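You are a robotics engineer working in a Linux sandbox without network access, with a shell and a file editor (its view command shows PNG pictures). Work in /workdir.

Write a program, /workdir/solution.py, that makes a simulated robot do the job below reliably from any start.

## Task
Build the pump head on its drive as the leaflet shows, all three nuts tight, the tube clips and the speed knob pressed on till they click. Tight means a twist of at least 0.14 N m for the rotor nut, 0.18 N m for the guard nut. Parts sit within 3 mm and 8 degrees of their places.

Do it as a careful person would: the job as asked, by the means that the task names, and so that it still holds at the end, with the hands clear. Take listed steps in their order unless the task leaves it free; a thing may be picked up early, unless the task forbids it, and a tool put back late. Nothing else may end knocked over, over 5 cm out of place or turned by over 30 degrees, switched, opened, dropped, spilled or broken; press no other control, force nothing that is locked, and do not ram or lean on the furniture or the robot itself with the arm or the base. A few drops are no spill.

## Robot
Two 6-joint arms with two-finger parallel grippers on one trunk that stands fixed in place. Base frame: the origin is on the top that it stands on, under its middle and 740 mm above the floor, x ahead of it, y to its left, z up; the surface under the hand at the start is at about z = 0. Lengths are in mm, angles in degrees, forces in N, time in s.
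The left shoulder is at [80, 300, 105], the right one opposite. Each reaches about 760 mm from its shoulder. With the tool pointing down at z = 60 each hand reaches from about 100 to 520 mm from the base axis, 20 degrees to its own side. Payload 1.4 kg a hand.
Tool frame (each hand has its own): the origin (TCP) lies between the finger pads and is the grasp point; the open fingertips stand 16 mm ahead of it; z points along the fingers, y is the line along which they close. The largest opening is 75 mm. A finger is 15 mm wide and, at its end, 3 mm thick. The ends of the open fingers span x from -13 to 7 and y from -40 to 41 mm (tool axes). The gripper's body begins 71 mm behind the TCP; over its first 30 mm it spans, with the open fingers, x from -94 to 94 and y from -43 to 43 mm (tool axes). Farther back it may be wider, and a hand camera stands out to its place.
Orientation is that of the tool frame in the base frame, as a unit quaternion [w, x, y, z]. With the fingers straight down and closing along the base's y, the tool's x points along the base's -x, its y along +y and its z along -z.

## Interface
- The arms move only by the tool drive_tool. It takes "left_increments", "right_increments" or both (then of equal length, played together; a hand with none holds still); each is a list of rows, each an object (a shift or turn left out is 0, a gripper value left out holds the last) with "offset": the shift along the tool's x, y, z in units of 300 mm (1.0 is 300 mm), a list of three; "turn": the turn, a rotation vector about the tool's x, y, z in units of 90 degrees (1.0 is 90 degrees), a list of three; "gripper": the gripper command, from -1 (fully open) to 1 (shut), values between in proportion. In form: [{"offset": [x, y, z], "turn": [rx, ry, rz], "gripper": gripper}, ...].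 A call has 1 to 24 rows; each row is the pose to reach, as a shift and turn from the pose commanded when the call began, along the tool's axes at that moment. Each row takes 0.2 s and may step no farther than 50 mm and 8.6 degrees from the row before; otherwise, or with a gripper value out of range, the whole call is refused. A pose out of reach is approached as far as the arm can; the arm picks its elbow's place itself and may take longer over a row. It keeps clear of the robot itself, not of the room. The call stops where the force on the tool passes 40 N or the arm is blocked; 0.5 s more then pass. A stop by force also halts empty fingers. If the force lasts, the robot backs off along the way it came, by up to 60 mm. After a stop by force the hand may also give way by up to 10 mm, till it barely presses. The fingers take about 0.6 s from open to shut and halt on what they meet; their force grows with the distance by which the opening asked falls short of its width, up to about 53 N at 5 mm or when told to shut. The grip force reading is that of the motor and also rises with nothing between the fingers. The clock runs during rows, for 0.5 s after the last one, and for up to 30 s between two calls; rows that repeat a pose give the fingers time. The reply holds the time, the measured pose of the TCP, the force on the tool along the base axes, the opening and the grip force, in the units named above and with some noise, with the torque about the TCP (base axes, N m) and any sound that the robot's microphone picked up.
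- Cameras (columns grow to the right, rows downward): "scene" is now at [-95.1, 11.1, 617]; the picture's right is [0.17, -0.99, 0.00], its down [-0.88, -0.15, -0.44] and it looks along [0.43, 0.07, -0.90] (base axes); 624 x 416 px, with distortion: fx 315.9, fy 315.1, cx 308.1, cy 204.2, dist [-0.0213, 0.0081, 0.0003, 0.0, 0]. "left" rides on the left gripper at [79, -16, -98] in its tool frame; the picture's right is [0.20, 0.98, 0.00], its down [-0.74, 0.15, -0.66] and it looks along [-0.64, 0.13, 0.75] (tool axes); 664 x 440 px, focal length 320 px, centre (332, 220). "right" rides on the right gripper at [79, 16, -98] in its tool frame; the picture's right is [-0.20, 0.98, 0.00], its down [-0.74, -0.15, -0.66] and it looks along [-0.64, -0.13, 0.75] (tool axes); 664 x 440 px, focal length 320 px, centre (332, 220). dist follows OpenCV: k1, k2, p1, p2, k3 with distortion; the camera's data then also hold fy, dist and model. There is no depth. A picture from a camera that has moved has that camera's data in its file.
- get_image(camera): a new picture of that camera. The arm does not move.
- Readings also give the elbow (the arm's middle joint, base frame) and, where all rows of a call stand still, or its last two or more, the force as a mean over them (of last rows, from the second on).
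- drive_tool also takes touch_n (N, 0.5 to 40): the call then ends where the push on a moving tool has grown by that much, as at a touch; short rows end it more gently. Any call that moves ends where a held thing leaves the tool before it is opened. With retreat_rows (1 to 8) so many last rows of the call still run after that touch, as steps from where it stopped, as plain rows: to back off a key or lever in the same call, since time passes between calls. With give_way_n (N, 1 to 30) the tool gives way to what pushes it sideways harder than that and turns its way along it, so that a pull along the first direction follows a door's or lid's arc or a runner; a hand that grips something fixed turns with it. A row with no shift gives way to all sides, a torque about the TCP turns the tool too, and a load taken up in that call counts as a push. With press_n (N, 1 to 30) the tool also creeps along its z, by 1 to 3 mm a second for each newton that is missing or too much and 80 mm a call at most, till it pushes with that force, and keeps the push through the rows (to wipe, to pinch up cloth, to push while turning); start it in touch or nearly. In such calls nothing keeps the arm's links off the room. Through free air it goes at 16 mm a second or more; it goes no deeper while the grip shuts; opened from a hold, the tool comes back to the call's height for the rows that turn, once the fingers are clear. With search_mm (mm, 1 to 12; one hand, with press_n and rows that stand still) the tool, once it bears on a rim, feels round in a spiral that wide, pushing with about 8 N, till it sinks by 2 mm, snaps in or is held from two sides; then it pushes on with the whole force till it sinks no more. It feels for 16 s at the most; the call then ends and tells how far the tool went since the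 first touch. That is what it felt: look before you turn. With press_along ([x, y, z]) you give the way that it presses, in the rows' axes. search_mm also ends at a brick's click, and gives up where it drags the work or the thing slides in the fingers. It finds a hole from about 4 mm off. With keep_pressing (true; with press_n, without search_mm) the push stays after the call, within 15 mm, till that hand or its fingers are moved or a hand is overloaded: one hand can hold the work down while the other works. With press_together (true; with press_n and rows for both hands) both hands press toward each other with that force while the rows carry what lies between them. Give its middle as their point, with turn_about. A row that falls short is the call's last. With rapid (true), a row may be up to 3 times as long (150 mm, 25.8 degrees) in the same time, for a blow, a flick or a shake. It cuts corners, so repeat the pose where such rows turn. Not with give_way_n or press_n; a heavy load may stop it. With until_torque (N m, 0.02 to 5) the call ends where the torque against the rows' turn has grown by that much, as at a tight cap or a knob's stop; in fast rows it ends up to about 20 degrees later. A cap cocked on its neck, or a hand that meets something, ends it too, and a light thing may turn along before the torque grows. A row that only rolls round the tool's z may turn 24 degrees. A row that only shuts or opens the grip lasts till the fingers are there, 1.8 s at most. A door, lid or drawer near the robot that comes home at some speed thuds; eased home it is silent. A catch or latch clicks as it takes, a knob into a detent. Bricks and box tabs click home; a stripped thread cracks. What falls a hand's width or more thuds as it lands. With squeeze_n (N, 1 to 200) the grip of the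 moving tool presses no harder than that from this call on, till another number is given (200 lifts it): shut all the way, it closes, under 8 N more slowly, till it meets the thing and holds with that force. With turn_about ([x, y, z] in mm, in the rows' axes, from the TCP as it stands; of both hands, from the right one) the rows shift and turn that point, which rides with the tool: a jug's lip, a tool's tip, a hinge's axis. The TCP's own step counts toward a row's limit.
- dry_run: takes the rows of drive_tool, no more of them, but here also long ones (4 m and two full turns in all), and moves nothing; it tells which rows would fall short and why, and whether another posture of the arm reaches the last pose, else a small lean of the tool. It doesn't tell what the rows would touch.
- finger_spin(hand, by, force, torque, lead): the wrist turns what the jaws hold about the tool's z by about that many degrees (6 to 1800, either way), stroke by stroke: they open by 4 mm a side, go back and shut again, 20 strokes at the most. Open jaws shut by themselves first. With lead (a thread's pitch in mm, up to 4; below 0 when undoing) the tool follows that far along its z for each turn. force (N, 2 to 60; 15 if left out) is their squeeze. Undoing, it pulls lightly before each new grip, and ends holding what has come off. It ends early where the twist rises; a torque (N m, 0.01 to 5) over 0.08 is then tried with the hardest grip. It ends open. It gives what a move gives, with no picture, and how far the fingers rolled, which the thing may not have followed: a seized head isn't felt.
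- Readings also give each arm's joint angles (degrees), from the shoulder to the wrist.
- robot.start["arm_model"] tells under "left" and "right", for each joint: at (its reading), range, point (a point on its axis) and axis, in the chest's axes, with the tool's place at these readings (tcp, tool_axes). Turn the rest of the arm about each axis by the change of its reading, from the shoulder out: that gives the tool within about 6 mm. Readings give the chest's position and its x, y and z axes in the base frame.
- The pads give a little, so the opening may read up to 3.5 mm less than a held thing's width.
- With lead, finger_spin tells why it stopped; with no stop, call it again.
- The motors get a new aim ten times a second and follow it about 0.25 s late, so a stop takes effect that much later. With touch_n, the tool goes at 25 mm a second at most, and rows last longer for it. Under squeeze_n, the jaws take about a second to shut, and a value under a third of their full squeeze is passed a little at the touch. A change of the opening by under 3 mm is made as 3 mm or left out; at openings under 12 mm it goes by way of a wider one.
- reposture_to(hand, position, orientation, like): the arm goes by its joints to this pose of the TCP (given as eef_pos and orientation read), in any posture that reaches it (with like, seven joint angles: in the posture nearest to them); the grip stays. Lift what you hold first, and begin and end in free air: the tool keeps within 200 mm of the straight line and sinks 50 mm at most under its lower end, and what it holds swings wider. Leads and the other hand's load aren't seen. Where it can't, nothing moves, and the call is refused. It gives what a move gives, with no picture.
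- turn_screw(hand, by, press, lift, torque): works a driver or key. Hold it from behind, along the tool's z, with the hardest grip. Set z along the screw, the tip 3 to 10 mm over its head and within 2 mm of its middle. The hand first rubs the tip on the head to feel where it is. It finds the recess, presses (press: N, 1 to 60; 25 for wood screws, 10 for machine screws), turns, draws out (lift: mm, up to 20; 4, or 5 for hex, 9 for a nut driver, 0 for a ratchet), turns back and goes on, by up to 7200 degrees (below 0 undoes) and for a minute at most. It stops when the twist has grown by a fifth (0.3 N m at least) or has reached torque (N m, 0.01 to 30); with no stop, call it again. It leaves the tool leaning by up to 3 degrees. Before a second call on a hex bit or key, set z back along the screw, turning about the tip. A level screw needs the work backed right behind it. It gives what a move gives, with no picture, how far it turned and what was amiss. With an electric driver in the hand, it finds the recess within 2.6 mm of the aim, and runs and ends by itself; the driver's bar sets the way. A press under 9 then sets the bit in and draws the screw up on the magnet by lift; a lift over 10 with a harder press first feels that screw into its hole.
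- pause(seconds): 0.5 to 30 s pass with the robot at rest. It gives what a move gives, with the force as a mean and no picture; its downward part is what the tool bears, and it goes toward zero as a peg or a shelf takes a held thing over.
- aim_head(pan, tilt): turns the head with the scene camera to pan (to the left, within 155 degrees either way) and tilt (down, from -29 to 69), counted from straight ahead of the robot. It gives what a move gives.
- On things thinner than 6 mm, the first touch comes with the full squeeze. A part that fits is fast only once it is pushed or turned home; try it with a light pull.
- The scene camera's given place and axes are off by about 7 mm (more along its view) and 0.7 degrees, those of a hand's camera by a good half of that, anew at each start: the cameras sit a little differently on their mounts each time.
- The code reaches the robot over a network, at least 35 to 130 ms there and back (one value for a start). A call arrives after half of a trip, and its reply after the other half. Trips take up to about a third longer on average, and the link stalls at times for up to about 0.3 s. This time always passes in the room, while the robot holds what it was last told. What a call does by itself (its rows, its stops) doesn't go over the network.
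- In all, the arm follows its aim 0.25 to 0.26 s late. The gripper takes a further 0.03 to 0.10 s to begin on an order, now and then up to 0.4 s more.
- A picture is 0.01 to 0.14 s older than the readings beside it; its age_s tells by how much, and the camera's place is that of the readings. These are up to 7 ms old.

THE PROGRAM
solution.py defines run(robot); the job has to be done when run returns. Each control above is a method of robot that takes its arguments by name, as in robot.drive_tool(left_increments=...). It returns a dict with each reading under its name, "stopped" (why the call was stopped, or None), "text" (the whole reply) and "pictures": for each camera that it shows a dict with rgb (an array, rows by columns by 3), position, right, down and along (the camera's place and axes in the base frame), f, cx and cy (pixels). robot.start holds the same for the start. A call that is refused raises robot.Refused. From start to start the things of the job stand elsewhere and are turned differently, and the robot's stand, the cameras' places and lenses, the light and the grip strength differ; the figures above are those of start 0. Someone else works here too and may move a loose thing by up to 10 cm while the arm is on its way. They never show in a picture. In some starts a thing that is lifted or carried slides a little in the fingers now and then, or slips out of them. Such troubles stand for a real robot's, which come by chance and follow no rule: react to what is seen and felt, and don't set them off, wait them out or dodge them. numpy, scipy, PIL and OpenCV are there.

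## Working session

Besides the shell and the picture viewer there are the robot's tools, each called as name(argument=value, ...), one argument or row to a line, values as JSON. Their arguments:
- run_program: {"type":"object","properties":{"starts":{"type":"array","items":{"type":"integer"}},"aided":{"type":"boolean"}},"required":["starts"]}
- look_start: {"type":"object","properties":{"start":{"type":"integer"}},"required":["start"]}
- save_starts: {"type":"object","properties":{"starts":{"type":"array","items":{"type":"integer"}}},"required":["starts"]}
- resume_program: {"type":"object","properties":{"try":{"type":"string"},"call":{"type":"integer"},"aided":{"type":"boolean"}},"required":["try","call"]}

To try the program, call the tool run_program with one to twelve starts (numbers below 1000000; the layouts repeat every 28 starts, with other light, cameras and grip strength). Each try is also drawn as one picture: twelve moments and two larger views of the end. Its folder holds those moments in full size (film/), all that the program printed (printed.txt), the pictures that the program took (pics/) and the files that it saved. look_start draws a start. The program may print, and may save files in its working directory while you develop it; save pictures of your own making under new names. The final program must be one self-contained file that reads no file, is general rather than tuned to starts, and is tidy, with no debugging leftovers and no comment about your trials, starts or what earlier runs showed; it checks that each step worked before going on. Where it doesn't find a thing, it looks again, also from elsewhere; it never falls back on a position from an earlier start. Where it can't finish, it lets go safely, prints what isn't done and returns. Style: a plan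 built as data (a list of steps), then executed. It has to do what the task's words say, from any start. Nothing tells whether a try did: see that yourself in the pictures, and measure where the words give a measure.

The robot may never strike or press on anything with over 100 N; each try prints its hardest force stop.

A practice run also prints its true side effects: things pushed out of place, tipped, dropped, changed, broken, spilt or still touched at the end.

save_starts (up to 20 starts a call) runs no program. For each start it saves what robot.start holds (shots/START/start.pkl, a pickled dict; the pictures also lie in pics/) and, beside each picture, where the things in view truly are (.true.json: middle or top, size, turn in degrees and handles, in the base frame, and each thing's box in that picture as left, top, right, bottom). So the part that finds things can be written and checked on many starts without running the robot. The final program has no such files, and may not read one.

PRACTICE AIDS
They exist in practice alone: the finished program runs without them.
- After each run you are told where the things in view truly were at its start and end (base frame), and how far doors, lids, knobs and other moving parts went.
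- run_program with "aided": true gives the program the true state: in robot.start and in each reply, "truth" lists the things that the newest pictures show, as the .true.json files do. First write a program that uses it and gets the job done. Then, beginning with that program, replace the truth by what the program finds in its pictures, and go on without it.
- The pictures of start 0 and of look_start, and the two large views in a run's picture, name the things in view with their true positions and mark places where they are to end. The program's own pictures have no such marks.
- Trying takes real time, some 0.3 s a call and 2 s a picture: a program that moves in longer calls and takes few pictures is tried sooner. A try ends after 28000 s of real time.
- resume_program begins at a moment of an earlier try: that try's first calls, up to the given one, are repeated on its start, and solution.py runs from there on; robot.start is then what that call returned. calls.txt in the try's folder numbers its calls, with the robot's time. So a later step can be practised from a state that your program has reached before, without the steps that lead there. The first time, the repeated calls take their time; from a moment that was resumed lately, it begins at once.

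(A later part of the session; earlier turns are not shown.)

```bash
cd /workdir && grep -h "see . .* \(False\|None\)" runs/016*/notes.txt | sed 's/.*see . //' | sed 's/ [0-9]//' | sort | uniq -c | sort -rn; grep -H "see . \(rotor\|drive\) False" runs/016*/notes.txt | cut -c15-80; echo; grep -h "sink" runs/016*/notes.txt | wc -l; python - <<'E'
import re,glob,collections
for f in sorted(glob.glob('/workdir/runs/016*/notes.txt')):
    seg=open(f).read().split('CHECKPOINT'); print(f[-13:-10],' '.join(f"{s.count('down 0')}/{s.count('down ')-s.count('set down')}/{s.count('sink')}" for s in seg[:14]))
E
```

```text
      5 rotor False
      3 roller False
      3 rack False
      2 rotor nut False
      2 leaflet False
      2 drive False
      2 board False
      1 guard nut False
175/notes.txt:[600 t893 p131]    see r drive False
176/notes.txt:[285 t417 p63]    see l rotor False
176/notes.txt:[285 t417 p63]    see r rotor False
176/notes.txt:[291 t425 p65]    see l rotor False
176/notes.txt:[291 t425 p65]    see r rotor False
176/notes.txt:[297 t433 p67]    see l drive False
176/notes.txt:[297 t433 p67]    see l rotor False

272
168 1/1/3 1/2/2 1/3/2 1/1/2 1/3/1 1/1/2 1/1/1 1/1/5 1/1/1 1/1/1 1/1/1 1/1/1 1/1/1 1/1/1
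171 1/1/4 1/1/2 1/1/2 1/1/3 1/1/2 1/1/1 1/1/1 1/1/4 1/1/1 4/10/1 1/1/1 1/1/1 0/0/0 0/0/0
173 1/1/3 1/1/2 1/1/2 1/1/2 1/1/2 1/1/1 1/1/1 1/1/4 1/1/1 3/7/1 1/1/1 1/1/1 4/10/1 1/1/1
175 1/1/4 1/1/3 1/1/2 1/1/2 1/1/2 1/1/1 1/1/1 1/1/5 1/1/1 2/6/1 1/1/1 1/1/1 1/1/1 1/1/1
176 1/1/4 1/1/2 8/22/5 1/1/2 1/2/2 1/1/2 1/1/1 1/1/4 2/4/1 2/4/1 1/1/1 1/1/1 1/1/1 0/0/0
179 1/1/3 1/1/1 1/1/1 1/2/1 1/2/2 1/1/1 1/1/1 1/1/4 3/7/1 3/9/1 1/1/2 1/3/1 1/3/1 1/1/1
180 1/2/4 1/1/2 1/1/2 1/1/2 1/1/2 1/1/3 1/1/1 1/1/4 1/1/1 2/4/1 1/1/1 1/1/1 1/1/1 1/1/1
181 1/1/3 1/1/2 1/2/3 1/1/2 1/2/2 1/1/1 1/1/1 1/1/4 1/1/1 1/2/1 1/1/2 1/1/1 1/3/1 1/2/1
185 1/1/4 1/1/2 1/1/2 1/1/2 1/1/2 1/1/1 1/2/1 1/1/4 3/7/1 3/7/1 1/1/1 1/1/1 1/1/1 1/1/1
186 1/1/3 1/1/2 1/1/2 1/1/2 1/1/4 1/1/1 1/1/1 1/2/4 2/4/1 4/10/1 1/1/1 1/1/1 1/1/1 1/2/1
187 1/1/4 3/8/4 1/1/2 1/1/2 1/1/2 1/1/1 1/1/1 1/1/5 4/10/1 1/3/1 1/1/2 1/1/1 1/1/1 1/2/1
189 0/0/0 0/0/0
```

```bash
cd /workdir && for s in 186 185 173; do awk '/CHECKPOINT 6 /,/CHECKPOINT 4 /' runs/016_start$s/notes.txt | grep "leg\|miss\|down [024]\|sink\|pressed\|press with" | sed 's/^\[[^]]*\] //' | cut -c1-90 | awk '/miss/{m=$0;next} /down 2/{next} /down 0/{print m} {print}' | head -32; echo; done; awk '/CHECKPOINT 2 /,/CHECKPOINT 1 /' runs/016_start173/notes.txt | grep "leg\|miss\|down [024]\|sink"| sed 's/^\[[^]]*\] //' | awk '/miss/{m=$0;next} /down 2/{next} /down 0/{print m} {print}'
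```

```text
leg right (20, (0, 0, 20), 65, 4) 0 7 0 [303.62  83.29  56.3 ]
miss [ 0.15  0.39  0.28  0.28  0.12 -0.22]
down 0 [ 0.06  0.83 -1.21  0.51  0.04 -0.23] [-0.4, 1.0, 2.6]
down 4 [-0.48  0.6  -1.88  0.92  0.26 -0.38] [-1.2, -1.0, 1.9]
miss [ 0.51 -0.03 -0.32 -0.08  0.01  0.06]
down 0 [-0.16  0.07 -7.57 -0.18 -0.1  -0.08] [0.7, 0.4, 0.3]
sink -1 [-0.16  0.08  1.52 -0.18 -0.1  -0.08] [-1.4, 0.3, 1.0]
press with left -32 10 2.3
pressed 8 [-1.04  0.39  0.47 -0.33 -0.42 -0.39] [0.4, -0.8, 8.2] []
pressed 14 [-1.89  0.78 -0.62  0.   -0.05 -0.39] [-0.2, 0.5, 12.4] []
pressed 19 [-1.25  0.94 -1.93  0.34 -0.15 -0.48] [0.6, -0.6, 18.0] ['snap']
leg right (20, (0, 0, 20), -55, 4) 0 7 0 [301.58  30.92  56.3 ]
miss [ 1.82 -0.29  0.77 -0.14 -0.21  0.35]
down 0 [-0.43 -0.24 -1.73 -0.37 -0.34  0.  ] [-1.8, -0.2, 1.7]
down 4 [-1.12 -0.24 -2.01 -1.48 -0.18 -0.51] [-2.5, -0.5, 3.1]
miss [ 0.03 -0.38 -0.04 -0.21 -0.12 -0.08]
down 0 [-1.03 -0.41 -1.68 -0.53 -0.28 -0.25] [-3.2, -1.5, 3.3]
down 4 [-1.28 -0.44 -1.96 -1.6  -0.07 -0.4 ] [-3.1, 0.2, 2.7]
miss [ 0.53 -0.61 -0.46 -0.13 -0.33 -0.04]
down 0 [-0.34 -1.35 -0.53 -0.62 -0.36 -0.17] [-3.2, -0.5, 2.8]
down 4 [-0.56 -1.39 -0.72 -1.63 -0.04 -0.37] [-2.3, -1.2, 2.8]
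miss [-0.03  0.19 -0.56 -0.12 -0.1   0.11]
down 0 [-0.9   0.59 -7.51  0.03 -0.07 -0.36] [-0.1, -1.1, 0.2]
sink -1 [-0.8   0.04  1.66 -0.08 -0.32 -0.36] [-0.3, 0.3, 0.6]
press with left 328 10 2.4
pressed 8 [-0.32  1.23  0.63 -0.51 -0.25 -0.25] [0.3, 0.3, 8.2] []
pressed 14 [-1.25  1.33 -0.61  0.11  0.27 -0.35] [-0.1, -0.1, 12.1] []
pressed 19 [-1.23  0.83 -2.15 -0.05  0.08 -0.47] [1.2, -0.1, 18.8] ['snap']

leg right (30, (0, 0, 15), 25, 9) 0 7 0 [ 98.1  -67.55   7.65]
leg right (20, (0, 0, 20), 65, 4) 0 7 0 [325.12 152.87  56.3 ]
miss [-0.13  0.16  0.22  0.14 -0.1   0.09]
down 0 [-0.2  -0.19 -0.96  0.35  0.15 -0.2 ] [-1.8, -1.0, 3.4]
down 4 [-0.57 -0.07 -0.88  1.03  0.26 -0.5 ] [-1.7, -0.5, 2.1]
miss [-0.44  0.24 -0.72 -0.01 -0.33  0.13]
down 0 [-0.11 -0.3  -0.77  0.47 -0.05 -0.23] [-1.7, -0.3, 1.7]
down 4 [-0.21 -0.23 -1.17  1.08  0.31 -0.49] [-2.3, -1.0, 3.2]
miss [-0.1   0.34 -0.61  0.13 -0.01  0.02]
down 0 [ 0.07 -1.5  -5.32  0.11  0.11 -0.19] [0.0, 0.4, 0.6]
sink -1 [-0.16 -0.34  2.06  0.24  0.19 -0.13] [-1.2, -0.6, 1.0]
press with left -6 10 1.6
pressed 8 [-1.31 -0.38  1.25 -0.28 -0.09 -0.11] [0.2, 0.2, 7.8] []
pressed 14 [-2.   -0.28  0.26 -0.26  0.14 -0.11] [-1.2, 0.0, 12.7] []
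pressed 19 [-1.27  0.41 -0.83 -0.27  0.25  0.01] [-1.2, 0.1, 18.2] ['snap']
leg right (20, (0, 0, 20), -85, 4) 0 7 0 [103.55 -86.1    7.65]
leg right (20, (0, 0, 20), 65, 4) 0 7 0 [332.91 101.22  56.3 ]
miss [ 0.23 -0.03 -0.49 -0.03 -0.22  0.01]
down 0 [ 0.27 -0.2  -1.73  0.64  0.05 -0.2 ] [-3.3, -1.7, 3.7]
down 4 [ 0.19 -0.2  -1.63  1.24  0.27 -0.43] [-3.3, -1.1, 3.5]
miss [ 0.46 -0.21 -0.71  0.36 -0.24  0.33]
down 0 [ 0.06 -0.11 -1.56  0.32  0.12 -0.03] [-2.0, -0.5, 2.7]
down 4 [-0.28  0.11 -1.65  0.83  0.28 -0.6 ] [-2.9, -1.2, 2.5]
miss [-0.16  0.22  0.85  0.2  -0.08  0.21]
down 0 [-0.2  -0.16 -6.69  0.21  0.54 -0.59] [-0.4, -0.5, 0.0]
sink -1 [-0.06 -0.06  2.21  0.21  0.54 -0.59] [-1.5, -0.8, 0.8]
press with left -22 10 1.6
pressed 8 [-0.15 -0.68  0.9  -0.16 -0.39 -0.18] [-1.2, 1.0, 7.2] []
pressed 14 [-0.65 -1.07 -0.71 -0.15 -0.39 -0.18] [0.4, 0.1, 13.1] ['snap']

leg left (20, (0, 0, 20), 70, 4) 0 7 0 [314.18  34.48  56.3 ]
miss [-0.42 -0.32  0.19  0.12 -0.01 -0.03]
down 0 [ 0.11  0.32 -7.17  0.16  0.1  -0.11] [-0.5, 0.0, 1.8]
sink -1 [ 0.24  0.46  1.75  0.31  0.04 -0.02] [-2.7, 0.8, 2.5]
press with left -31 10 1.9
pressed 8 [ 0.21 -0.57  1.24 -0.37 -0.39 -0.33] [0.6, -0.6, 9.3] []
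pressed 14 [ 0.01 -0.68  0.44 -0.23 -0.31 -0.33] [0.4, -0.4, 13.3] []
pressed 19 [ 0.12 -0.39 -0.88  0.05 -0.15 -0.31] [-0.1, -0.1, 17.2] ['snap']
leg right (20, (0, 0, 20), -90, 4) 0 3 0 [123.9  -91.55   7.65]
leg right (20, (0, 0, 20), 60, 4) 0 7 0 [314.19 -17.42  56.3 ]
leg right (20, (0, 0, 20), 70, 4) 0 7 0 [314.16 -17.42  56.3 ]
leg right (20, (0, 0, 20), -85, 4) 0 7 0 [103.55 -86.1    7.65]
leg right (20, (0, 0, 20), 65, 4) 0 7 0 [314.16 -17.42  56.3 ]
miss [-0.14  0.11  0.49  0.09 -0.04  0.3 ]
down 0 [-0.36  0.43 -1.45  0.61  0.01  0.03] [-3.5, -1.3, 4.6]
down 4 [-0.25  0.3  -1.64  0.99 -0.02 -0.57] [-3.6, -1.6, 3.1]
miss [ 0.39  0.12  0.68 -0.09  0.13  0.04]
down 0 [-0.04  0.75 -0.79  0.48  0.17 -0.34] [-3.4, -1.9, 4.0]
down 4 [-0.24  0.47 -1.47  1.19  0.05 -0.57] [-3.6, -0.4, 4.0]
miss [ 0.2   0.21 -0.02 -0.36 -0.24  0.17]
down 0 [-0.37 -0.79 -5.99  0.25  0.49 -0.3 ] [0.2, 0.3, 1.5]
sink -1 [-0.59  0.46  1.26  0.41  0.41 -0.37] [-2.1, -0.8, 3.3]
press with right 29 10 2.6
pressed 8 [ 0.73 -0.99  1.14  0.24 -0.36 -0.12] [0.4, 0.7, 7.0] []
pressed 14 [ 0.67 -0.72  0.58  0.06 -0.17 -0.14] [-0.9, 0.1, 13.3] []
pressed 19 [ 0.72 -0.87 -0.72  0.11  0.09 -0.15] [-0.7, -0.1, 18.1] ['snap']

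leg right (26.6, (0, 0, 10), -65, 8) 0 7 0 [375.86 -56.85  99.99]
leg right (26.6, (0, 0, 10), -35, 1.5) 0 7 0 [376.01 -55.64  99.98]
miss [  3.15  -0.37  -0.77  -0.45 -10.77  -1.48]
down 0 [-1.82  0.8  -0.25 -1.03  0.29 -0.27] [0.6, 0.6, 0.5]
down 4 [-3.19  0.52 -0.25 -1.31  0.9  -0.6 ] [-0.7, 0.0, 1.1]
miss [ 0.45 -0.24 -0.53  0.11 -0.31 -0.09]
down 0 [-1.69 -0.34 -0.59 -0.23  1.33  0.1 ] [-1.8, -0.5, 1.8]
down 4 [-2.9  -0.49 -0.28 -0.87  1.73 -0.32] [-0.3, -0.1, 2.1]
miss [ 0.56  0.19 -0.09 -0.29  0.08  0.07]
down 0 [-1.51 -0.62 -0.28 -0.52  0.43 -0.02] [0.1, 1.3, 1.8]
down 4 [-4.09 -1.15 -0.24 -0.74  1.65 -0.03] [0.3, 0.6, 2.3]
miss [ 0.38  0.33 -1.16  0.26 -0.32 -0.02]
down 0 [ 0.94 -1.4  -5.83 -0.75  0.06 -0.27] [0.1, 1.8, 0.6]
sink 3 [ 0.53 -1.24  6.58 -1.07  0.14 -0.41] [-1.7, -0.4, 1.3]
```

```bash
cd /workdir && wc -l src/* && cat build.sh && cat dev/x6.py
```

```text
   184 src/a_geometry.py
   135 src/b_shape.py
   241 src/c_models.py
   172 src/d_vision.py
   169 src/da_survey.py
   170 src/e_filter.py
   246 src/f_arm.py
   121 src/g_space.py
   414 src/h_bench.py
   152 src/j_carry.py
   504 src/k_skills.py
    70 src/m_plan.py
  2578 total
#!/bin/bash
# build.sh [tail.py]: with a tail, a development build
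cd /workdir; cat src/*.py > solution.py
if [ -n "$1" ]; then cat dev/hooks.py dev/base.py $1 >> solution.py; fi
python -c "import ast;ast.parse(open('solution.py').read())" && wc -l solution.py
SPECIAL=()
LIMIT=2400
```

```bash
cd /workdir && cat src/a_geometry.py src/b_shape.py src/c_models.py
```

```text
"""Builds the dosing pump's head on its drive.

The head camera surveys the bench, the hand cameras fit models of the parts to their edges, and a Kalman filter
learns from these fits how far the arms' readings lie from the truth. Lengths are in mm, angles in degrees.
"""
import itertools
import re
from collections import namedtuple
from functools import lru_cache

import cv2
import numpy as np
from scipy.sparse.csgraph import dijkstra
from scipy.spatial import ConvexHull
from scipy.spatial.transform import Rotation

# ---------------------------------------------------------------- geometry

norm = np.linalg.norm
inv = np.linalg.inv
UP = np.array([0.0, 0.0, 1.0])


def unit(v):
    return v / np.maximum(norm(v, axis=-1, keepdims=True), 1e-9)


def spin(axis, angle):
    """Poses turned about a coordinate axis, one for each angle."""
    angle = np.radians(angle)
    i, j = (axis + 1) % 3, (axis + 2) % 3
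    pose = np.zeros(np.shape(angle) + (4, 4))
    pose[..., axis, axis] = pose[..., 3, 3] = 1
    pose[..., i, i] = pose[..., j, j] = np.cos(angle)
    pose[..., j, i] = np.sin(angle)
    pose[..., i, j] = -np.sin(angle)
    return pose


def rot_x(angle):
    return spin(0, angle)


def rot_y(angle):
    return spin(1, angle)


def rot_z(angle):
    return spin(2, angle)


def shift(x, y, z):
    pose = np.zeros(np.broadcast(x, y, z).shape + (4, 4)) + np.eye(4)
    pose[..., 0, 3], pose[..., 1, 3], pose[..., 2, 3] = x, y, z
    return pose


def raised(pose, height):
    return shift(0, 0, height) @ pose


def frame(axes, origin):
    pose = np.eye(4)
    pose[:3, :3], pose[:3, 3] = axes, origin
    return pose


def from_twist(twist):
    """The pose for a shift and a rotation vector."""
    return frame(Rotation.from_rotvec(twist[3:], degrees=True).as_matrix(), twist[:3])


def to_twist(pose):
    turn = Rotation.from_matrix(pose[..., :3, :3].reshape(-1, 3, 3)).as_rotvec(degrees=True)
    return np.concatenate([pose[..., :3, 3], turn.reshape(pose.shape[:-2] + (3,))], axis=-1)


def adjoint(pose):
    """Carries twists from a pose's own frame to the frame that it is given in."""
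    axes, matrix = pose[:3, :3], np.zeros((6, 6))
    matrix[:3, :3] = matrix[3:, 3:] = axes
    matrix[:3, 3:] = np.radians(np.cross(pose[:3, 3], axes.T).T)
    return matrix


def apply(pose, points):
    return np.asarray(points, float) @ np.swapaxes(pose[..., :3, :3], -1, -2) + (
        pose[..., None, :3, 3] if pose.ndim > 2 else pose[:3, 3])


def blend(start, end, share):
    """The pose a share of the straight way from start to end."""
    return start @ from_twist(to_twist(inv(start) @ end) * share)


def gap(a, b):
    """Distance and angle between two poses."""
    twist = to_twist(inv(a) @ b)
    return norm(twist[..., :3], axis=-1), norm(twist[..., 3:], axis=-1)


def angle_between(a, b):
    return np.degrees(np.arccos(np.clip(np.sum(unit(a) * unit(b), axis=-1), -1, 1)))


def heading(v):
    return np.degrees(np.arctan2(v[..., 1], v[..., 0]))


def wrap(angle, period=360):
    return (angle + period / 2) % period - period / 2


# ---------------------------------------------------------------- arm kinematics

SIDE = {"left": 1, "right": -1}
DOWN = rot_y(180)
UPPER_ARM, FOREARM, WRIST_DROP, TOOL_OFFSET = 264.0, (245.0, 60.0), 74.0, (44.0, 0.0, 166.3)
JOINT_AXES = (2, 1, 1, 1, 0, 2)
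JOINT_LOW = np.array([-148.0, -88.0, -59.0, -178.0, -88.0, -118.0])
JOINT_HIGH = np.array([148.0, 118.0, 85.0, -2.0, 88.0, 118.0])
LINK_MASSES = ((1, (0, 0, 130), 1.0), (2, (130, 0, 40), 1.0), (3, (20, 0, -40), 0.45), (4, (0, 0, -30), 0.4),
               (5, (0, 0, -80), 0.75))


def arm_base(hand):
    return np.array([60.0, 300.0 * SIDE[hand], 105.0])


def link_frames(hand, joints):
    """The frames behind the six joints and, last, the tool's."""
    links = (arm_base(hand), (20, 0, 0), (0, 0, UPPER_ARM), (FOREARM[0], 0, FOREARM[1]), (0, 0, -WRIST_DROP),
             (0, 0, 0))
    frames, pose = [], np.eye(4)
    for i, (link, axis) in enumerate(zip(links, JOINT_AXES)):
        pose = pose @ shift(*link) @ spin(axis, joints[..., i])
        frames.append(pose)
    return frames + [pose @ DOWN @ shift(*TOOL_OFFSET)]


def tool_pose(hand, joints):
    return link_frames(hand, joints)[-1]


def joint_angles(hand, pose):
    """Joint angles for tool poses, with the elbow up; NaN where the arm is too short."""
    roll = pose @ inv(DOWN @ shift(*TOOL_OFFSET))
    wrist = roll[..., :3, 3] - arm_base(hand)
    swing = heading(wrist)
    local = rot_z(-swing) @ roll
    pitch = np.arctan2(local[..., 0, 2], local[..., 2, 2])
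    lean = np.arcsin(np.clip(-local[..., 1, 2], -1, 1))
    twist = np.arctan2(local[..., 1, 0], local[..., 1, 1])
    out = np.hypot(wrist[..., 0], wrist[..., 1]) - 20 + WRIST_DROP * np.sin(pitch)
    up = wrist[..., 2] + WRIST_DROP * np.cos(pitch)
    forearm = np.hypot(*FOREARM)
    cosine = (out ** 2 + up ** 2 - UPPER_ARM ** 2 - forearm ** 2) / (2 * UPPER_ARM * forearm)
    bend = np.arccos(np.where(np.abs(cosine) < 0.998, cosine, np.nan))
    shoulder = np.arctan2(out, up) - np.arctan2(forearm * np.sin(bend), UPPER_ARM + forearm * np.cos(bend))
    elbow = bend - np.arctan2(*FOREARM)
    angles = [np.radians(swing), shoulder, elbow, pitch - shoulder - elbow, lean, twist]
    return np.degrees(np.stack(angles, axis=-1))


def gravity_torques(joints):
    """Rough torques of the arm's own weight on its joints, in N m."""
    frames = link_frames("left", joints)
    torques = np.zeros(np.shape(joints))
    for link, centre, mass in LINK_MASSES:
        centre = frames[link][..., :3, :] @ np.r_[centre, 1]
        for i in range(1, link + 1):
            moment = np.cross(centre - frames[i][..., :3, 3], -9.81e-3 * mass * UP)
            torques[..., i] += np.sum(moment * frames[i][..., :3, JOINT_AXES[i]], axis=-1)
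    return torques


def joint_room(joints):
    """Degrees left to the nearest joint limit."""
    return np.nan_to_num(np.minimum(joints - JOINT_LOW, JOINT_HIGH - joints).min(axis=-1), nan=-99.0)


def pointing(bearing, tilt):
    """The tool's orientation with its camera looking along a bearing and its fingers tilted forward from straight down."""
    return rot_z(bearing) @ rot_y(-np.asarray(tilt, float)) @ DOWN


# ---------------------------------------------------------------- shapes

FACES = 14


def circle_points(x, y, z, radius, angles):
    angles = np.radians(angles)
    return np.stack([x + radius * np.cos(angles), y + radius * np.sin(angles), z + 0 * angles], axis=-1)


def hull_planes(corners):
    """The outward planes of a convex body, padded to a fixed count."""
    planes = ConvexHull(corners).equations
    planes = planes[np.unique(planes.round(3), axis=0, return_index=True)[1]]
    return np.resize(planes, (FACES, 4))


def moved_solids(solids, pose):
    return solids @ inv(pose)


def hidden(eye, points, solids, swell=0.0):
    """Which points lie behind or inside one of the solids, seen from the eye."""
    if not len(solids) or not len(points):
        return np.zeros(len(points), bool)
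    planes = solids.reshape(-1, 4).astype(np.float32)
    outside = (planes[:, :3] @ eye + planes[:, 3] - swell).astype(np.float32).reshape(-1, FACES, 1)
    closing = (planes[:, :3] @ (eye - points).T.astype(np.float32)).reshape(-1, FACES, len(points))
    closing[closing == 0] = 1e-9
    crossing = outside / closing
    enter = np.where(closing > 0, crossing, 0).max(axis=1)
    leave = np.where(closing < 0, crossing, 1).min(axis=1)
    return (enter < leave).any(axis=0)


def hulls_of(bodies):
    """The corners of all the convex solids of shapes with their poses."""
    return [apply(pose, hull) for shape, pose in bodies for hull in shape.hulls]


class Shape:
    """A thing as convex solids, and as the edge samples that a camera may see of it."""

    def __init__(self, spacing=1.5):
        self.spacing = spacing
        self.solids = np.zeros((0, FACES, 4))
        self.hulls, self.corners = [], np.zeros((0, 3))
        self.creases = np.zeros((0, 7))
        self.rounds = np.zeros((0, 12))
        self.ends = ()

    def solid(self, corners):
        self.solids = np.concatenate([self.solids, hull_planes(corners)[None]])
        self.hulls.append(corners)
        self.corners = np.concatenate(self.hulls)
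        return self

    @property
    def centre(self):
        return (self.corners.min(axis=0) + self.corners.max(axis=0)) / 2

    @property
    def radius(self):
        return norm(self.corners - self.centre, axis=1).max()

    def _along(self, start, end):
        start, end = np.asarray(start, float), np.asarray(end, float)
        count = int(np.clip(norm(end - start) / self.spacing, 3, 40))
        shares = (np.arange(count)[:, None] + 1) / (count + 1)
        return start + (end - start) * shares, np.tile(unit(end - start), (count, 1))

    def _crease(self, points, tangents, weight):
        self.creases = np.concatenate([self.creases, np.c_[points, tangents, np.full(len(points), weight)]])
        return self

    def line(self, start, end, weight=1.0):
        return self._crease(*self._along(start, end), weight)

    def circle(self, x, y, z, radius, weight=1.0, arc=(0, 360)):
        count = int(np.clip(np.radians(arc[1] - arc[0]) * radius / self.spacing, 12, 90))
        angles = arc[0] + (arc[1] - arc[0]) * (np.arange(count) + 0.5) / count
        return self._crease(circle_points(x, y, z, radius, angles), circle_points(0, 0, 0, 1, angles + 90), weight)

    def rectangle(self, x, y, z, width, depth, weight=1.0):
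        corners = [(x + i * width / 2, y + j * depth / 2, z) for i, j in ((-1, -1), (1, -1), (1, 1), (-1, 1))]
        for i in range(4):
            self.line(corners[i - 1], corners[i], weight)
        return self

    def rounding(self, start, end, radius, facing=(0, 0, 0), spread=180, weight=1.0):
        """A round surface about an axis, whose outline shows where its normal is within spread of facing."""
        points, tangents = self._along(start, end)
        rest = np.r_[weight, radius, unit(np.array(facing, float)), np.cos(np.radians(spread))]
        self.rounds = np.concatenate([self.rounds, np.c_[points, tangents, np.tile(rest, (len(points), 1))]])
        return self

    def block(self, x, y, width, depth, foot, top):
        return self.solid(np.array(list(itertools.product(
            (x - width / 2, x + width / 2), (y - depth / 2, y + depth / 2), (foot, top)))))

    def box(self, x, y, width, depth, foot, top, weight=1.0, foot_weight=0.4):
        self.block(x, y, width, depth, foot, top)
        self.rectangle(x, y, top, width, depth, weight).rectangle(x, y, foot, width, depth, foot_weight)
        for i, j in itertools.product((-0.5, 0.5), repeat=2):
            self.line((x + i * width, y + j * depth, foot), (x + i * width, y + j * depth, top), weight)
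        return self

    def column(self, x, y, radius, foot, top):
        angles = np.arange(12) * 30.0
        return self.solid(np.concatenate([circle_points(x, y, z, radius, angles) for z in (foot, top)]))

    def rod(self, x, y, radius, foot, top, weight=1.0):
        return self.column(x, y, radius, foot, top).rounding((x, y, foot), (x, y, top), radius, weight=weight)

    def bored(self, top, through):
        """Notes a hole along the z axis, from the foot on."""
        self.ends = ((0, -1, True), (top, 1, through))
        return self

    def edges(self, eye):
        """Points, tangents and weights of the edges and outlines for an eye given in the shape's frame."""
        centres, tangents, weights, radii, facing, limit = np.split(self.rounds, (3, 6, 7, 8, 11), axis=1)
        toward = eye - centres
        toward -= tangents * np.sum(toward * tangents, axis=1, keepdims=True)
        sine = radii / np.maximum(norm(toward, axis=1, keepdims=True), radii)
        across = np.cross(tangents, unit(toward)) * np.sqrt(1 - sine ** 2)
        samples = [self.creases]
        for side in (1, -1):
            normals = unit(toward) * sine + side * across
            shows = np.sum(normals * facing, axis=1, keepdims=True) >= limit
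            samples.append(np.c_[centres + radii * normals, tangents, weights * shows])
        samples = np.concatenate(samples)
        return samples[:, :3], samples[:, 3:6], samples[:, 6]


# ---------------------------------------------------------------- the things, each in its own frame, foot at z = 0

QUARTERS = list(itertools.product((-1, 1), repeat=2))
DECK = 55.0
SHAFT, SHAFT_TOP, SQUARE_TOP = (-27.5, 10.0), 102.0, 79.0
POST_SPAN, POST_TOP = 64.2, 113.0
STUB, STUB_TOP = (84.8, -40.1), 68.0
SOCKET_SPAN, SOCKET_Y, SOCKET_TOP = 26.05, -52.2, 65.3
PIN_SPAN, PIN_TOP = 18.0, 34.0
ROLLER_SEAT = 8.0
ROTOR_BASE, HUB_TOP, PLATE_HEIGHT, TRACK_HEIGHT, GUARD_HEIGHT, PEG_LENGTH = 7.0, 26.0, 8.0, 37.0, 8.0, 9.2
BOARD_TOP, GUARD_REST = 14.0, 10.0


def drive_shape():
    shape, bevel = Shape(2.0), 3.5
    x, y, z = 112.5 - bevel, 70 - bevel, DECK - bevel
    shape.block(0, 0, 2 * x + bevel, 2 * y + bevel, 0, z + bevel / 2).block(0, 0, 2 * x, 2 * y, 0, DECK)
    for side in (1, -1):
        shape.rounding((-x, side * y, z), (x, side * y, z), bevel, (0, side, 1), 47)
        shape.rounding((side * x, -y, z), (side * x, y, z), bevel, (side, 0, 1), 47)
        post, socket = (SHAFT[0] + side * POST_SPAN, SHAFT[1]), (SHAFT[0] + side * SOCKET_SPAN, SOCKET_Y)
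        shape.rod(*post, 2.85, DECK, POST_TOP).circle(*post, POST_TOP, 2.3, 0.3)
        shape.box(*socket, 21.6, 17.5, DECK, SOCKET_TOP, foot_weight=1).rectangle(*socket, SOCKET_TOP, 10.5, 6.45)
    for i, j in QUARTERS:
        shape.rounding((i * x, j * y, bevel), (i * x, j * y, z), bevel, (i, j, 0), 47)
    shape.box(*SHAFT, 7.6, 7.6, DECK, SQUARE_TOP, 0.5, 0.3)
    shape.rod(*SHAFT, 2.85, SQUARE_TOP, SHAFT_TOP).circle(*SHAFT, SHAFT_TOP, 2.3, 0.3)
    shape.rod(*STUB, 2.9, DECK, STUB_TOP).circle(*STUB, STUB_TOP, 2.3, 0.3).circle(*STUB, DECK, 2.9, 0.3)
    return shape.rectangle(84.7, 30.1, DECK, 40, 20)


def rotor_shape():
    shape = Shape().box(0, 0, 50, 50, 0, ROTOR_BASE).box(0, 0, 13.5, 13.5, ROTOR_BASE, HUB_TOP)
    for i, j in QUARTERS:
        pin = (i * PIN_SPAN, j * PIN_SPAN)
        shape.rod(*pin, 2.48, ROTOR_BASE, PIN_TOP).circle(*pin, PIN_TOP, 2.0, 0.3)
    return shape.rectangle(0, 0, HUB_TOP, 9.1, 9.1)


def plate_shape():
    shape = Shape().box(0, 0, 50, 50, 0.3, PLATE_HEIGHT - 0.3, foot_weight=1).circle(0, 0, PLATE_HEIGHT - 0.3, 3.4, 0.5)
    for i, j in QUARTERS:
        shape.circle(i * PIN_SPAN, j * PIN_SPAN, PLATE_HEIGHT - 0.3, 2.85, 0.5)
    return shape


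def roller_shape():
    shape = Shape(1.2).rod(0, 0, 11, 0.4, 17.6)
    for z in (0.4, 17.6):
        shape.circle(0, 0, z, 11).circle(0, 0, z, 2.7)
    return shape


def nut_shape():
    shape = Shape(1.2).rod(0, 0, 13.3, 6, 16).rod(0, 0, 7.5, 0, 6).circle(0, 0, 0, 7.5).bored(16, True)
    return shape.circle(0, 0, 16, 13.3).circle(0, 0, 6, 13.3).circle(0, 0, 16, 3.35).circle(0, 0, 0, 3.35)


def knob_shape():
    shape = Shape(1.2).rod(0, 0, 12.65, 0, 17.5).column(0, 0, 11.5, 0, 19.3).bored(19.3, False)
    return shape.circle(0, 0, 19.3, 11.5).circle(0, 0, 17.5, 12.65, 0.6).circle(0, 0, 0, 12.65).circle(0, 0, 0, 3.2)


def clip_shape():
    width, depth, slot, floor, top = 19.5, 15.3, 6.2, 15.6, 29.6
    shape = Shape(1.2).box(0, 0, 9.6, 5.4, 0.2, PEG_LENGTH, foot_weight=1).block(0, 0, width, depth, PEG_LENGTH, floor)
    shape.rectangle(0, 0, PEG_LENGTH, width, depth)
    for side in (1, -1):
        prong = (side * (width + slot) / 4, 0, (width - slot) / 2, depth)
        shape.block(*prong, floor, top).rectangle(*prong[:2], top, *prong[2:])
        shape.line((-slot / 2, side * depth / 2, floor), (slot / 2, side * depth / 2, floor))
    for i, j in QUARTERS:
        shape.line((i * width / 2, j * depth / 2, PEG_LENGTH), (i * width / 2, j * depth / 2, top))
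        shape.line((i * slot / 2, j * depth / 2, floor), (i * slot / 2, j * depth / 2, top))
    return shape


def track_shape():
    shape, arc, inner, outer, top = Shape(2.0), (-39.7, 219.7), 39.9, 51.0, TRACK_HEIGHT - 0.2
    angles = np.linspace(*arc, 19)
    for i in range(18):
        shape.solid(np.concatenate([circle_points(0, 0, z, radius, angles[i:i + 2])
                                    for z in (0, top) for radius in (inner + 0.3, outer)]))
    for radius in (inner, outer):
        shape.circle(0, 0, top, radius, 1, arc).circle(0, 0, 0.2, radius, 0.6, arc)
    shape.rounding((0, 0, 0), (0, 0, top), outer, (0, 1, 0), 130)
    for end in arc:
        face = [circle_points(0, 0, z, radius, end) for z, radius in ((0, inner), (top, inner), (top, outer), (0, outer))]
        for i in range(4):
            shape.line(face[i - 1], face[i])
    for side, middle in ((1, 0), (-1, 180)):
        x = side * POST_SPAN
        shape.rod(x, 0, 8.9, 0, top).block(side * 54, 0, 10, 10, 0, top).circle(x, 0, top, 3.6)
        shape.circle(x, 0, top, 8.9, 1, (middle - 145, middle + 145)).circle(x, 0, 0.2, 8.9, 0.6)
    return shape


def guard_shape():
    shape, top = Shape(2.0), GUARD_HEIGHT
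    for side in (1, -1):
        shape.block(side * 47.6, 0, 60.8, 56, 0, top).block(0, side * 22.6, 40, 10.8, 0, top)
        shape.circle(side * POST_SPAN, 0, top, 3.4, 0.6)
    for i, j in QUARTERS:
        shape.line((i * 78, j * 28, 0), (i * 78, j * 28, top), 0.5)
    return shape.rectangle(0, 0, top, 156, 56).rectangle(0, 0, 0, 156, 56, 0.7).circle(0, 0, top, 17.1)


def leaflet_shape():
    face = np.array([(0, -210, 12), (0, 210, 12), (138, 210, 273), (138, -210, 273)], float)
    shape = Shape(6.0).solid(np.concatenate([face, face * (1, 1, 0)]))
    for i in range(4):
        shape.line(face[i - 1], face[i])
    return shape


def board_shape():
    shape = Shape(3.0).box(0, 0, 136, 184, 0, BOARD_TOP)
    for x, y in itertools.product((-46, 0, 46), (-69, -23, 23, 69)):
        shape.column(x, y, 2.5, BOARD_TOP, BOARD_TOP + 7)
    return shape


def rack_shape():
    shape = Shape(3.0).box(0, 0, 46, 196, 0, 30).block(0, 0, 19, 171, 30, 80)
    for y in range(-76, 77, 38):
        shape.circle(0, y, 79, 7.5, 0.5).circle(0, y, 30, 8.5, 0.5)
    return shape


Grasp = namedtuple("Grasp", "pose width point tilt cost")
Rest = namedtuple("Rest", "turn period tipping cost")
Kind = namedtuple("Kind", "shape turns grasps rests squeeze colour")
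ROUND = rot_z(np.arange(0, 360, 15))


def grasps(grips, tilts, depths, behind=0.0):
    """Tool poses for grips (point, bearing, width, cost), with the point at each depth along the fingers."""
    return [Grasp(shift(*point) @ pointing(bearing, tilt) @ shift(behind, 0, -depth), width, point, tilt, cost + depth_cost)
            for point, bearing, width, cost in grips for depth, depth_cost in depths for tilt in tilts]


def flat_grasps(width):
    """Tool poses across a thin slab, with the fingertips' lowest corner just over its foot."""
    return [grasp for tilt in range(-30, 51, 5) for over, cost in ((1.6, 0), (3.0, 1.5))
            for grasp in grasps([((0, 0, over + 6.5 * abs(np.sin(np.radians(tilt)))), 0, width, cost)], [tilt], [(14.5, 0)])]


def resting(shape, turn):
    """The pose of a turned shape that stands on z = 0 with its centre over the origin."""
    centre = apply(turn, shape.centre)
    return shift(-centre[0], -centre[1], -apply(turn, shape.corners)[:, 2].min()) @ turn


def part_kinds():
    steep, around = range(-30, 61, 5), range(-180, 180, 5)
    quarters, halves = rot_z([0, 90, 180, 270]), rot_z([0, 180])
    small = ((6, 0), (9, 1.5), (12, 4), (15, 8), (18.5, 20))
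    upright, overturned, on_side = Rest(np.eye(4), 0, 30, 0), Rest(rot_y(180), 0, 30, 0), Rest(rot_y(90), 360, 20, 4)
    across_wall = [(turn, 45.3, 12.8, abs(turn) / 12) for turn in (0, -20, 20, -40, 40)] + [(turn, 55.7, 34.8, 0) for turn in (-90, 90)]
    wall = [(circle_points(0, 0, TRACK_HEIGHT, radius, 90 + turn), turn + back, width, cost)
            for turn, radius, width, cost in across_wall for back in (0, 180)]
    clip_grips = [((0, 0, 20), 90, 20, 0), ((0, 0, 20), 0, 16, 1)]
    end_on = [grasp._replace(pose=shift(0, 0, 15) @ rot_x(90) @ grasp.pose, point=(0, 0, 15))
              for grasp in grasps([((0, 0, 0), back, 30, 5) for back in (0, 180)], around, small[1:4])]
    nut = (ROUND, grasps([((0, 0, 10), 0, 26.6, 0)], around, small),
           [upright._replace(tipping=20), overturned, on_side._replace(tipping=10), Rest(rot_y(43), 360, 0, None),
            Rest(rot_y(65), 360, 0, None)], 20)
    return {
        "rotor": Kind(rotor_shape(), quarters, flat_grasps(50) + grasps([((0, 0, 20), 0, 13.5, 15)], steep, small[:3]),
                      [Rest(np.eye(4), 90, 0, 0)], 35, "metal"),
        "plate": Kind(plate_shape(), quarters, flat_grasps(50),
                      [Rest(np.eye(4), 90, 0, 0)], 30, "black"),
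        "track": Kind(track_shape(), rot_z([0]), grasps(wall, range(0, 41, 10), ((-2, 0),), 5.6),
                      [Rest(np.eye(4), 360, 0, 0)], 45, "teal"),
        "guard": Kind(guard_shape(), halves, grasps([((x, 0, 4), 0, 56, abs(x) / 4) for x in (0, -15, 15)], steep,
                                                    ((7, 0), (10, 1), (13, 3))), [Rest(np.eye(4), 180, 0, 0)], 40, "orange"),
        "roller": Kind(roller_shape(), np.concatenate([ROUND, ROUND @ shift(0, 0, 18) @ rot_y(180)]),
                       grasps([((0, 0, 10), 0, 22, 0)], around, small), [upright, on_side._replace(period=180)], 20, "white"),
        "brass nut": Kind(nut_shape(), *nut, "brass"),
        "black nut": Kind(nut_shape(), *nut, "black"),
        "knob": Kind(knob_shape(), ROUND, grasps([((0, 0, 11), 0, 26, 0)], around, small),
                     [upright, overturned, on_side], 25, "black"),
        **{f"{colour} clip": Kind(clip_shape(), halves, grasps(clip_grips, around, small[:4]) + end_on,
                                  [Rest(rot_x(90), 360, 20, 0), Rest(rot_y(90), 360, 20, 2), Rest(rot_x(180), 180, 0, None),
                                   Rest(np.eye(4), 180, 0, 8)], 25, colour) for colour in ("blue", "red")},
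    }


KINDS = part_kinds()
KINDS.update({name: Kind(shape, None, [], [Rest(np.eye(4), period, 0, 0)], 0, colour) for name, shape, period, colour in (
    ("drive", drive_shape(), 360, "cream"), ("leaflet", leaflet_shape(), 360, "paper"),
    ("board", board_shape(), 180, "slate"), ("rack", rack_shape(), 180, "steel"))})

GUARD_STAND = Shape().block(0, 0, 90, 12, -GUARD_REST, 0).block(-45, 0, 14, 62, -GUARD_REST, 0).block(45, 0, 14, 62, -GUARD_REST, 0)
FINGER_EDGES = (((-42.0, 1.55, -27.5), (-6.1, -0.4, 12.45)), ((-6.1, -0.4, 12.45), (6.4, -0.54, 12.9)),
                ((6.5, 2.5, 14.2), (6.3, 7.2, -10.9)), ((6.4, 7.9, -14.0), (6.4, 20.8, -44.4)))
FINGER_PIECES = (((-6.5, -0.5, 13), (6.5, -0.5, 13), (-6.5, 2.5, 14), (6.5, 2.5, 14),
                  (-29, 1, -13), (6.5, 1, -13), (-29, 7.5, -13), (6.5, 7.5, -13)),
                 ((-29, 1, -13), (6.5, 1, -13), (-29, 7.5, -13), (6.5, 7.5, -13),
                  (-66, 3, -54), (6.5, 3, -54), (-66, 25, -54), (6.5, 25, -54)))


@lru_cache(maxsize=64)
def gripper_shape(opening):
    """What the hand's own camera sees of it, in the tool's frame."""
    shape = Shape().block(-44, 0, 104, 150, -90, -52)
    for side in (1, -1):
        for piece in FINGER_PIECES:
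            shape.solid((np.array(piece) + (0, opening / 2, 0)) * (1, side, 1))
        for edge in FINGER_EDGES:
            shape.line(*(np.array(edge) + (0, opening / 2, 0)) * (1, side, 1))
    return shape


def finger_balls():
    """Balls (x, y, z, radius) that fill the finger on the +y side when the hand is shut."""
    balls = []
    for z in (13.5, 10.5, 7, 3, -1.5, -6.5, -12, -19, -27, -36, -46):
        inner, outer = np.interp(z, (-54, 13), (3, -0.5)), np.interp(z, (-54, -13, 14), (25, 7.5, 2.5))
        radius = (outer - inner) / 2
        far = np.interp(z - radius / 2, (-55, -33, 14), (-96, -49, -6.5))
        count = int((6.5 - far) / (2 * radius + 1)) + 1
        balls += [(x, inner + radius, z, radius) for x in np.linspace(far + radius, 6.8 - radius, count)]
    return np.array(balls)


FINGER_BALLS = finger_balls()
PALM_BALLS = np.array([(x, y, -70, 19) for x in (-80, -56, -32, -8) for y in (-30, 0, 30)]
                      + [(-44, 0, z, 36) for z in (-105, -135, -165)] + [(-85, 0, -100, 20)])
CAMERA_BALLS = np.array([(87, -18, -108, 19), (60, -15, -119, 8), (40, -12, -120, 8), (20, -9, -121, 8)])
LINK_BALLS = {1: np.array([(0, 0, z, 48) for z in (20, 70, 120, 170, 220, 264)]),
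              2: np.array([(x, 0, 60, 40) for x in (40, 90, 140, 190, 245)]),
              3: np.array([(0, 0, -35, 40), (60, 0, -72, 38)])}


def hand_balls(hand, opening):
    fingers = FINGER_BALLS + (0, opening / 2, 0, 0)
    return np.concatenate([fingers, fingers * (1, -1, 1, 1), PALM_BALLS, CAMERA_BALLS * (1, SIDE[hand], 1, 1)])
```

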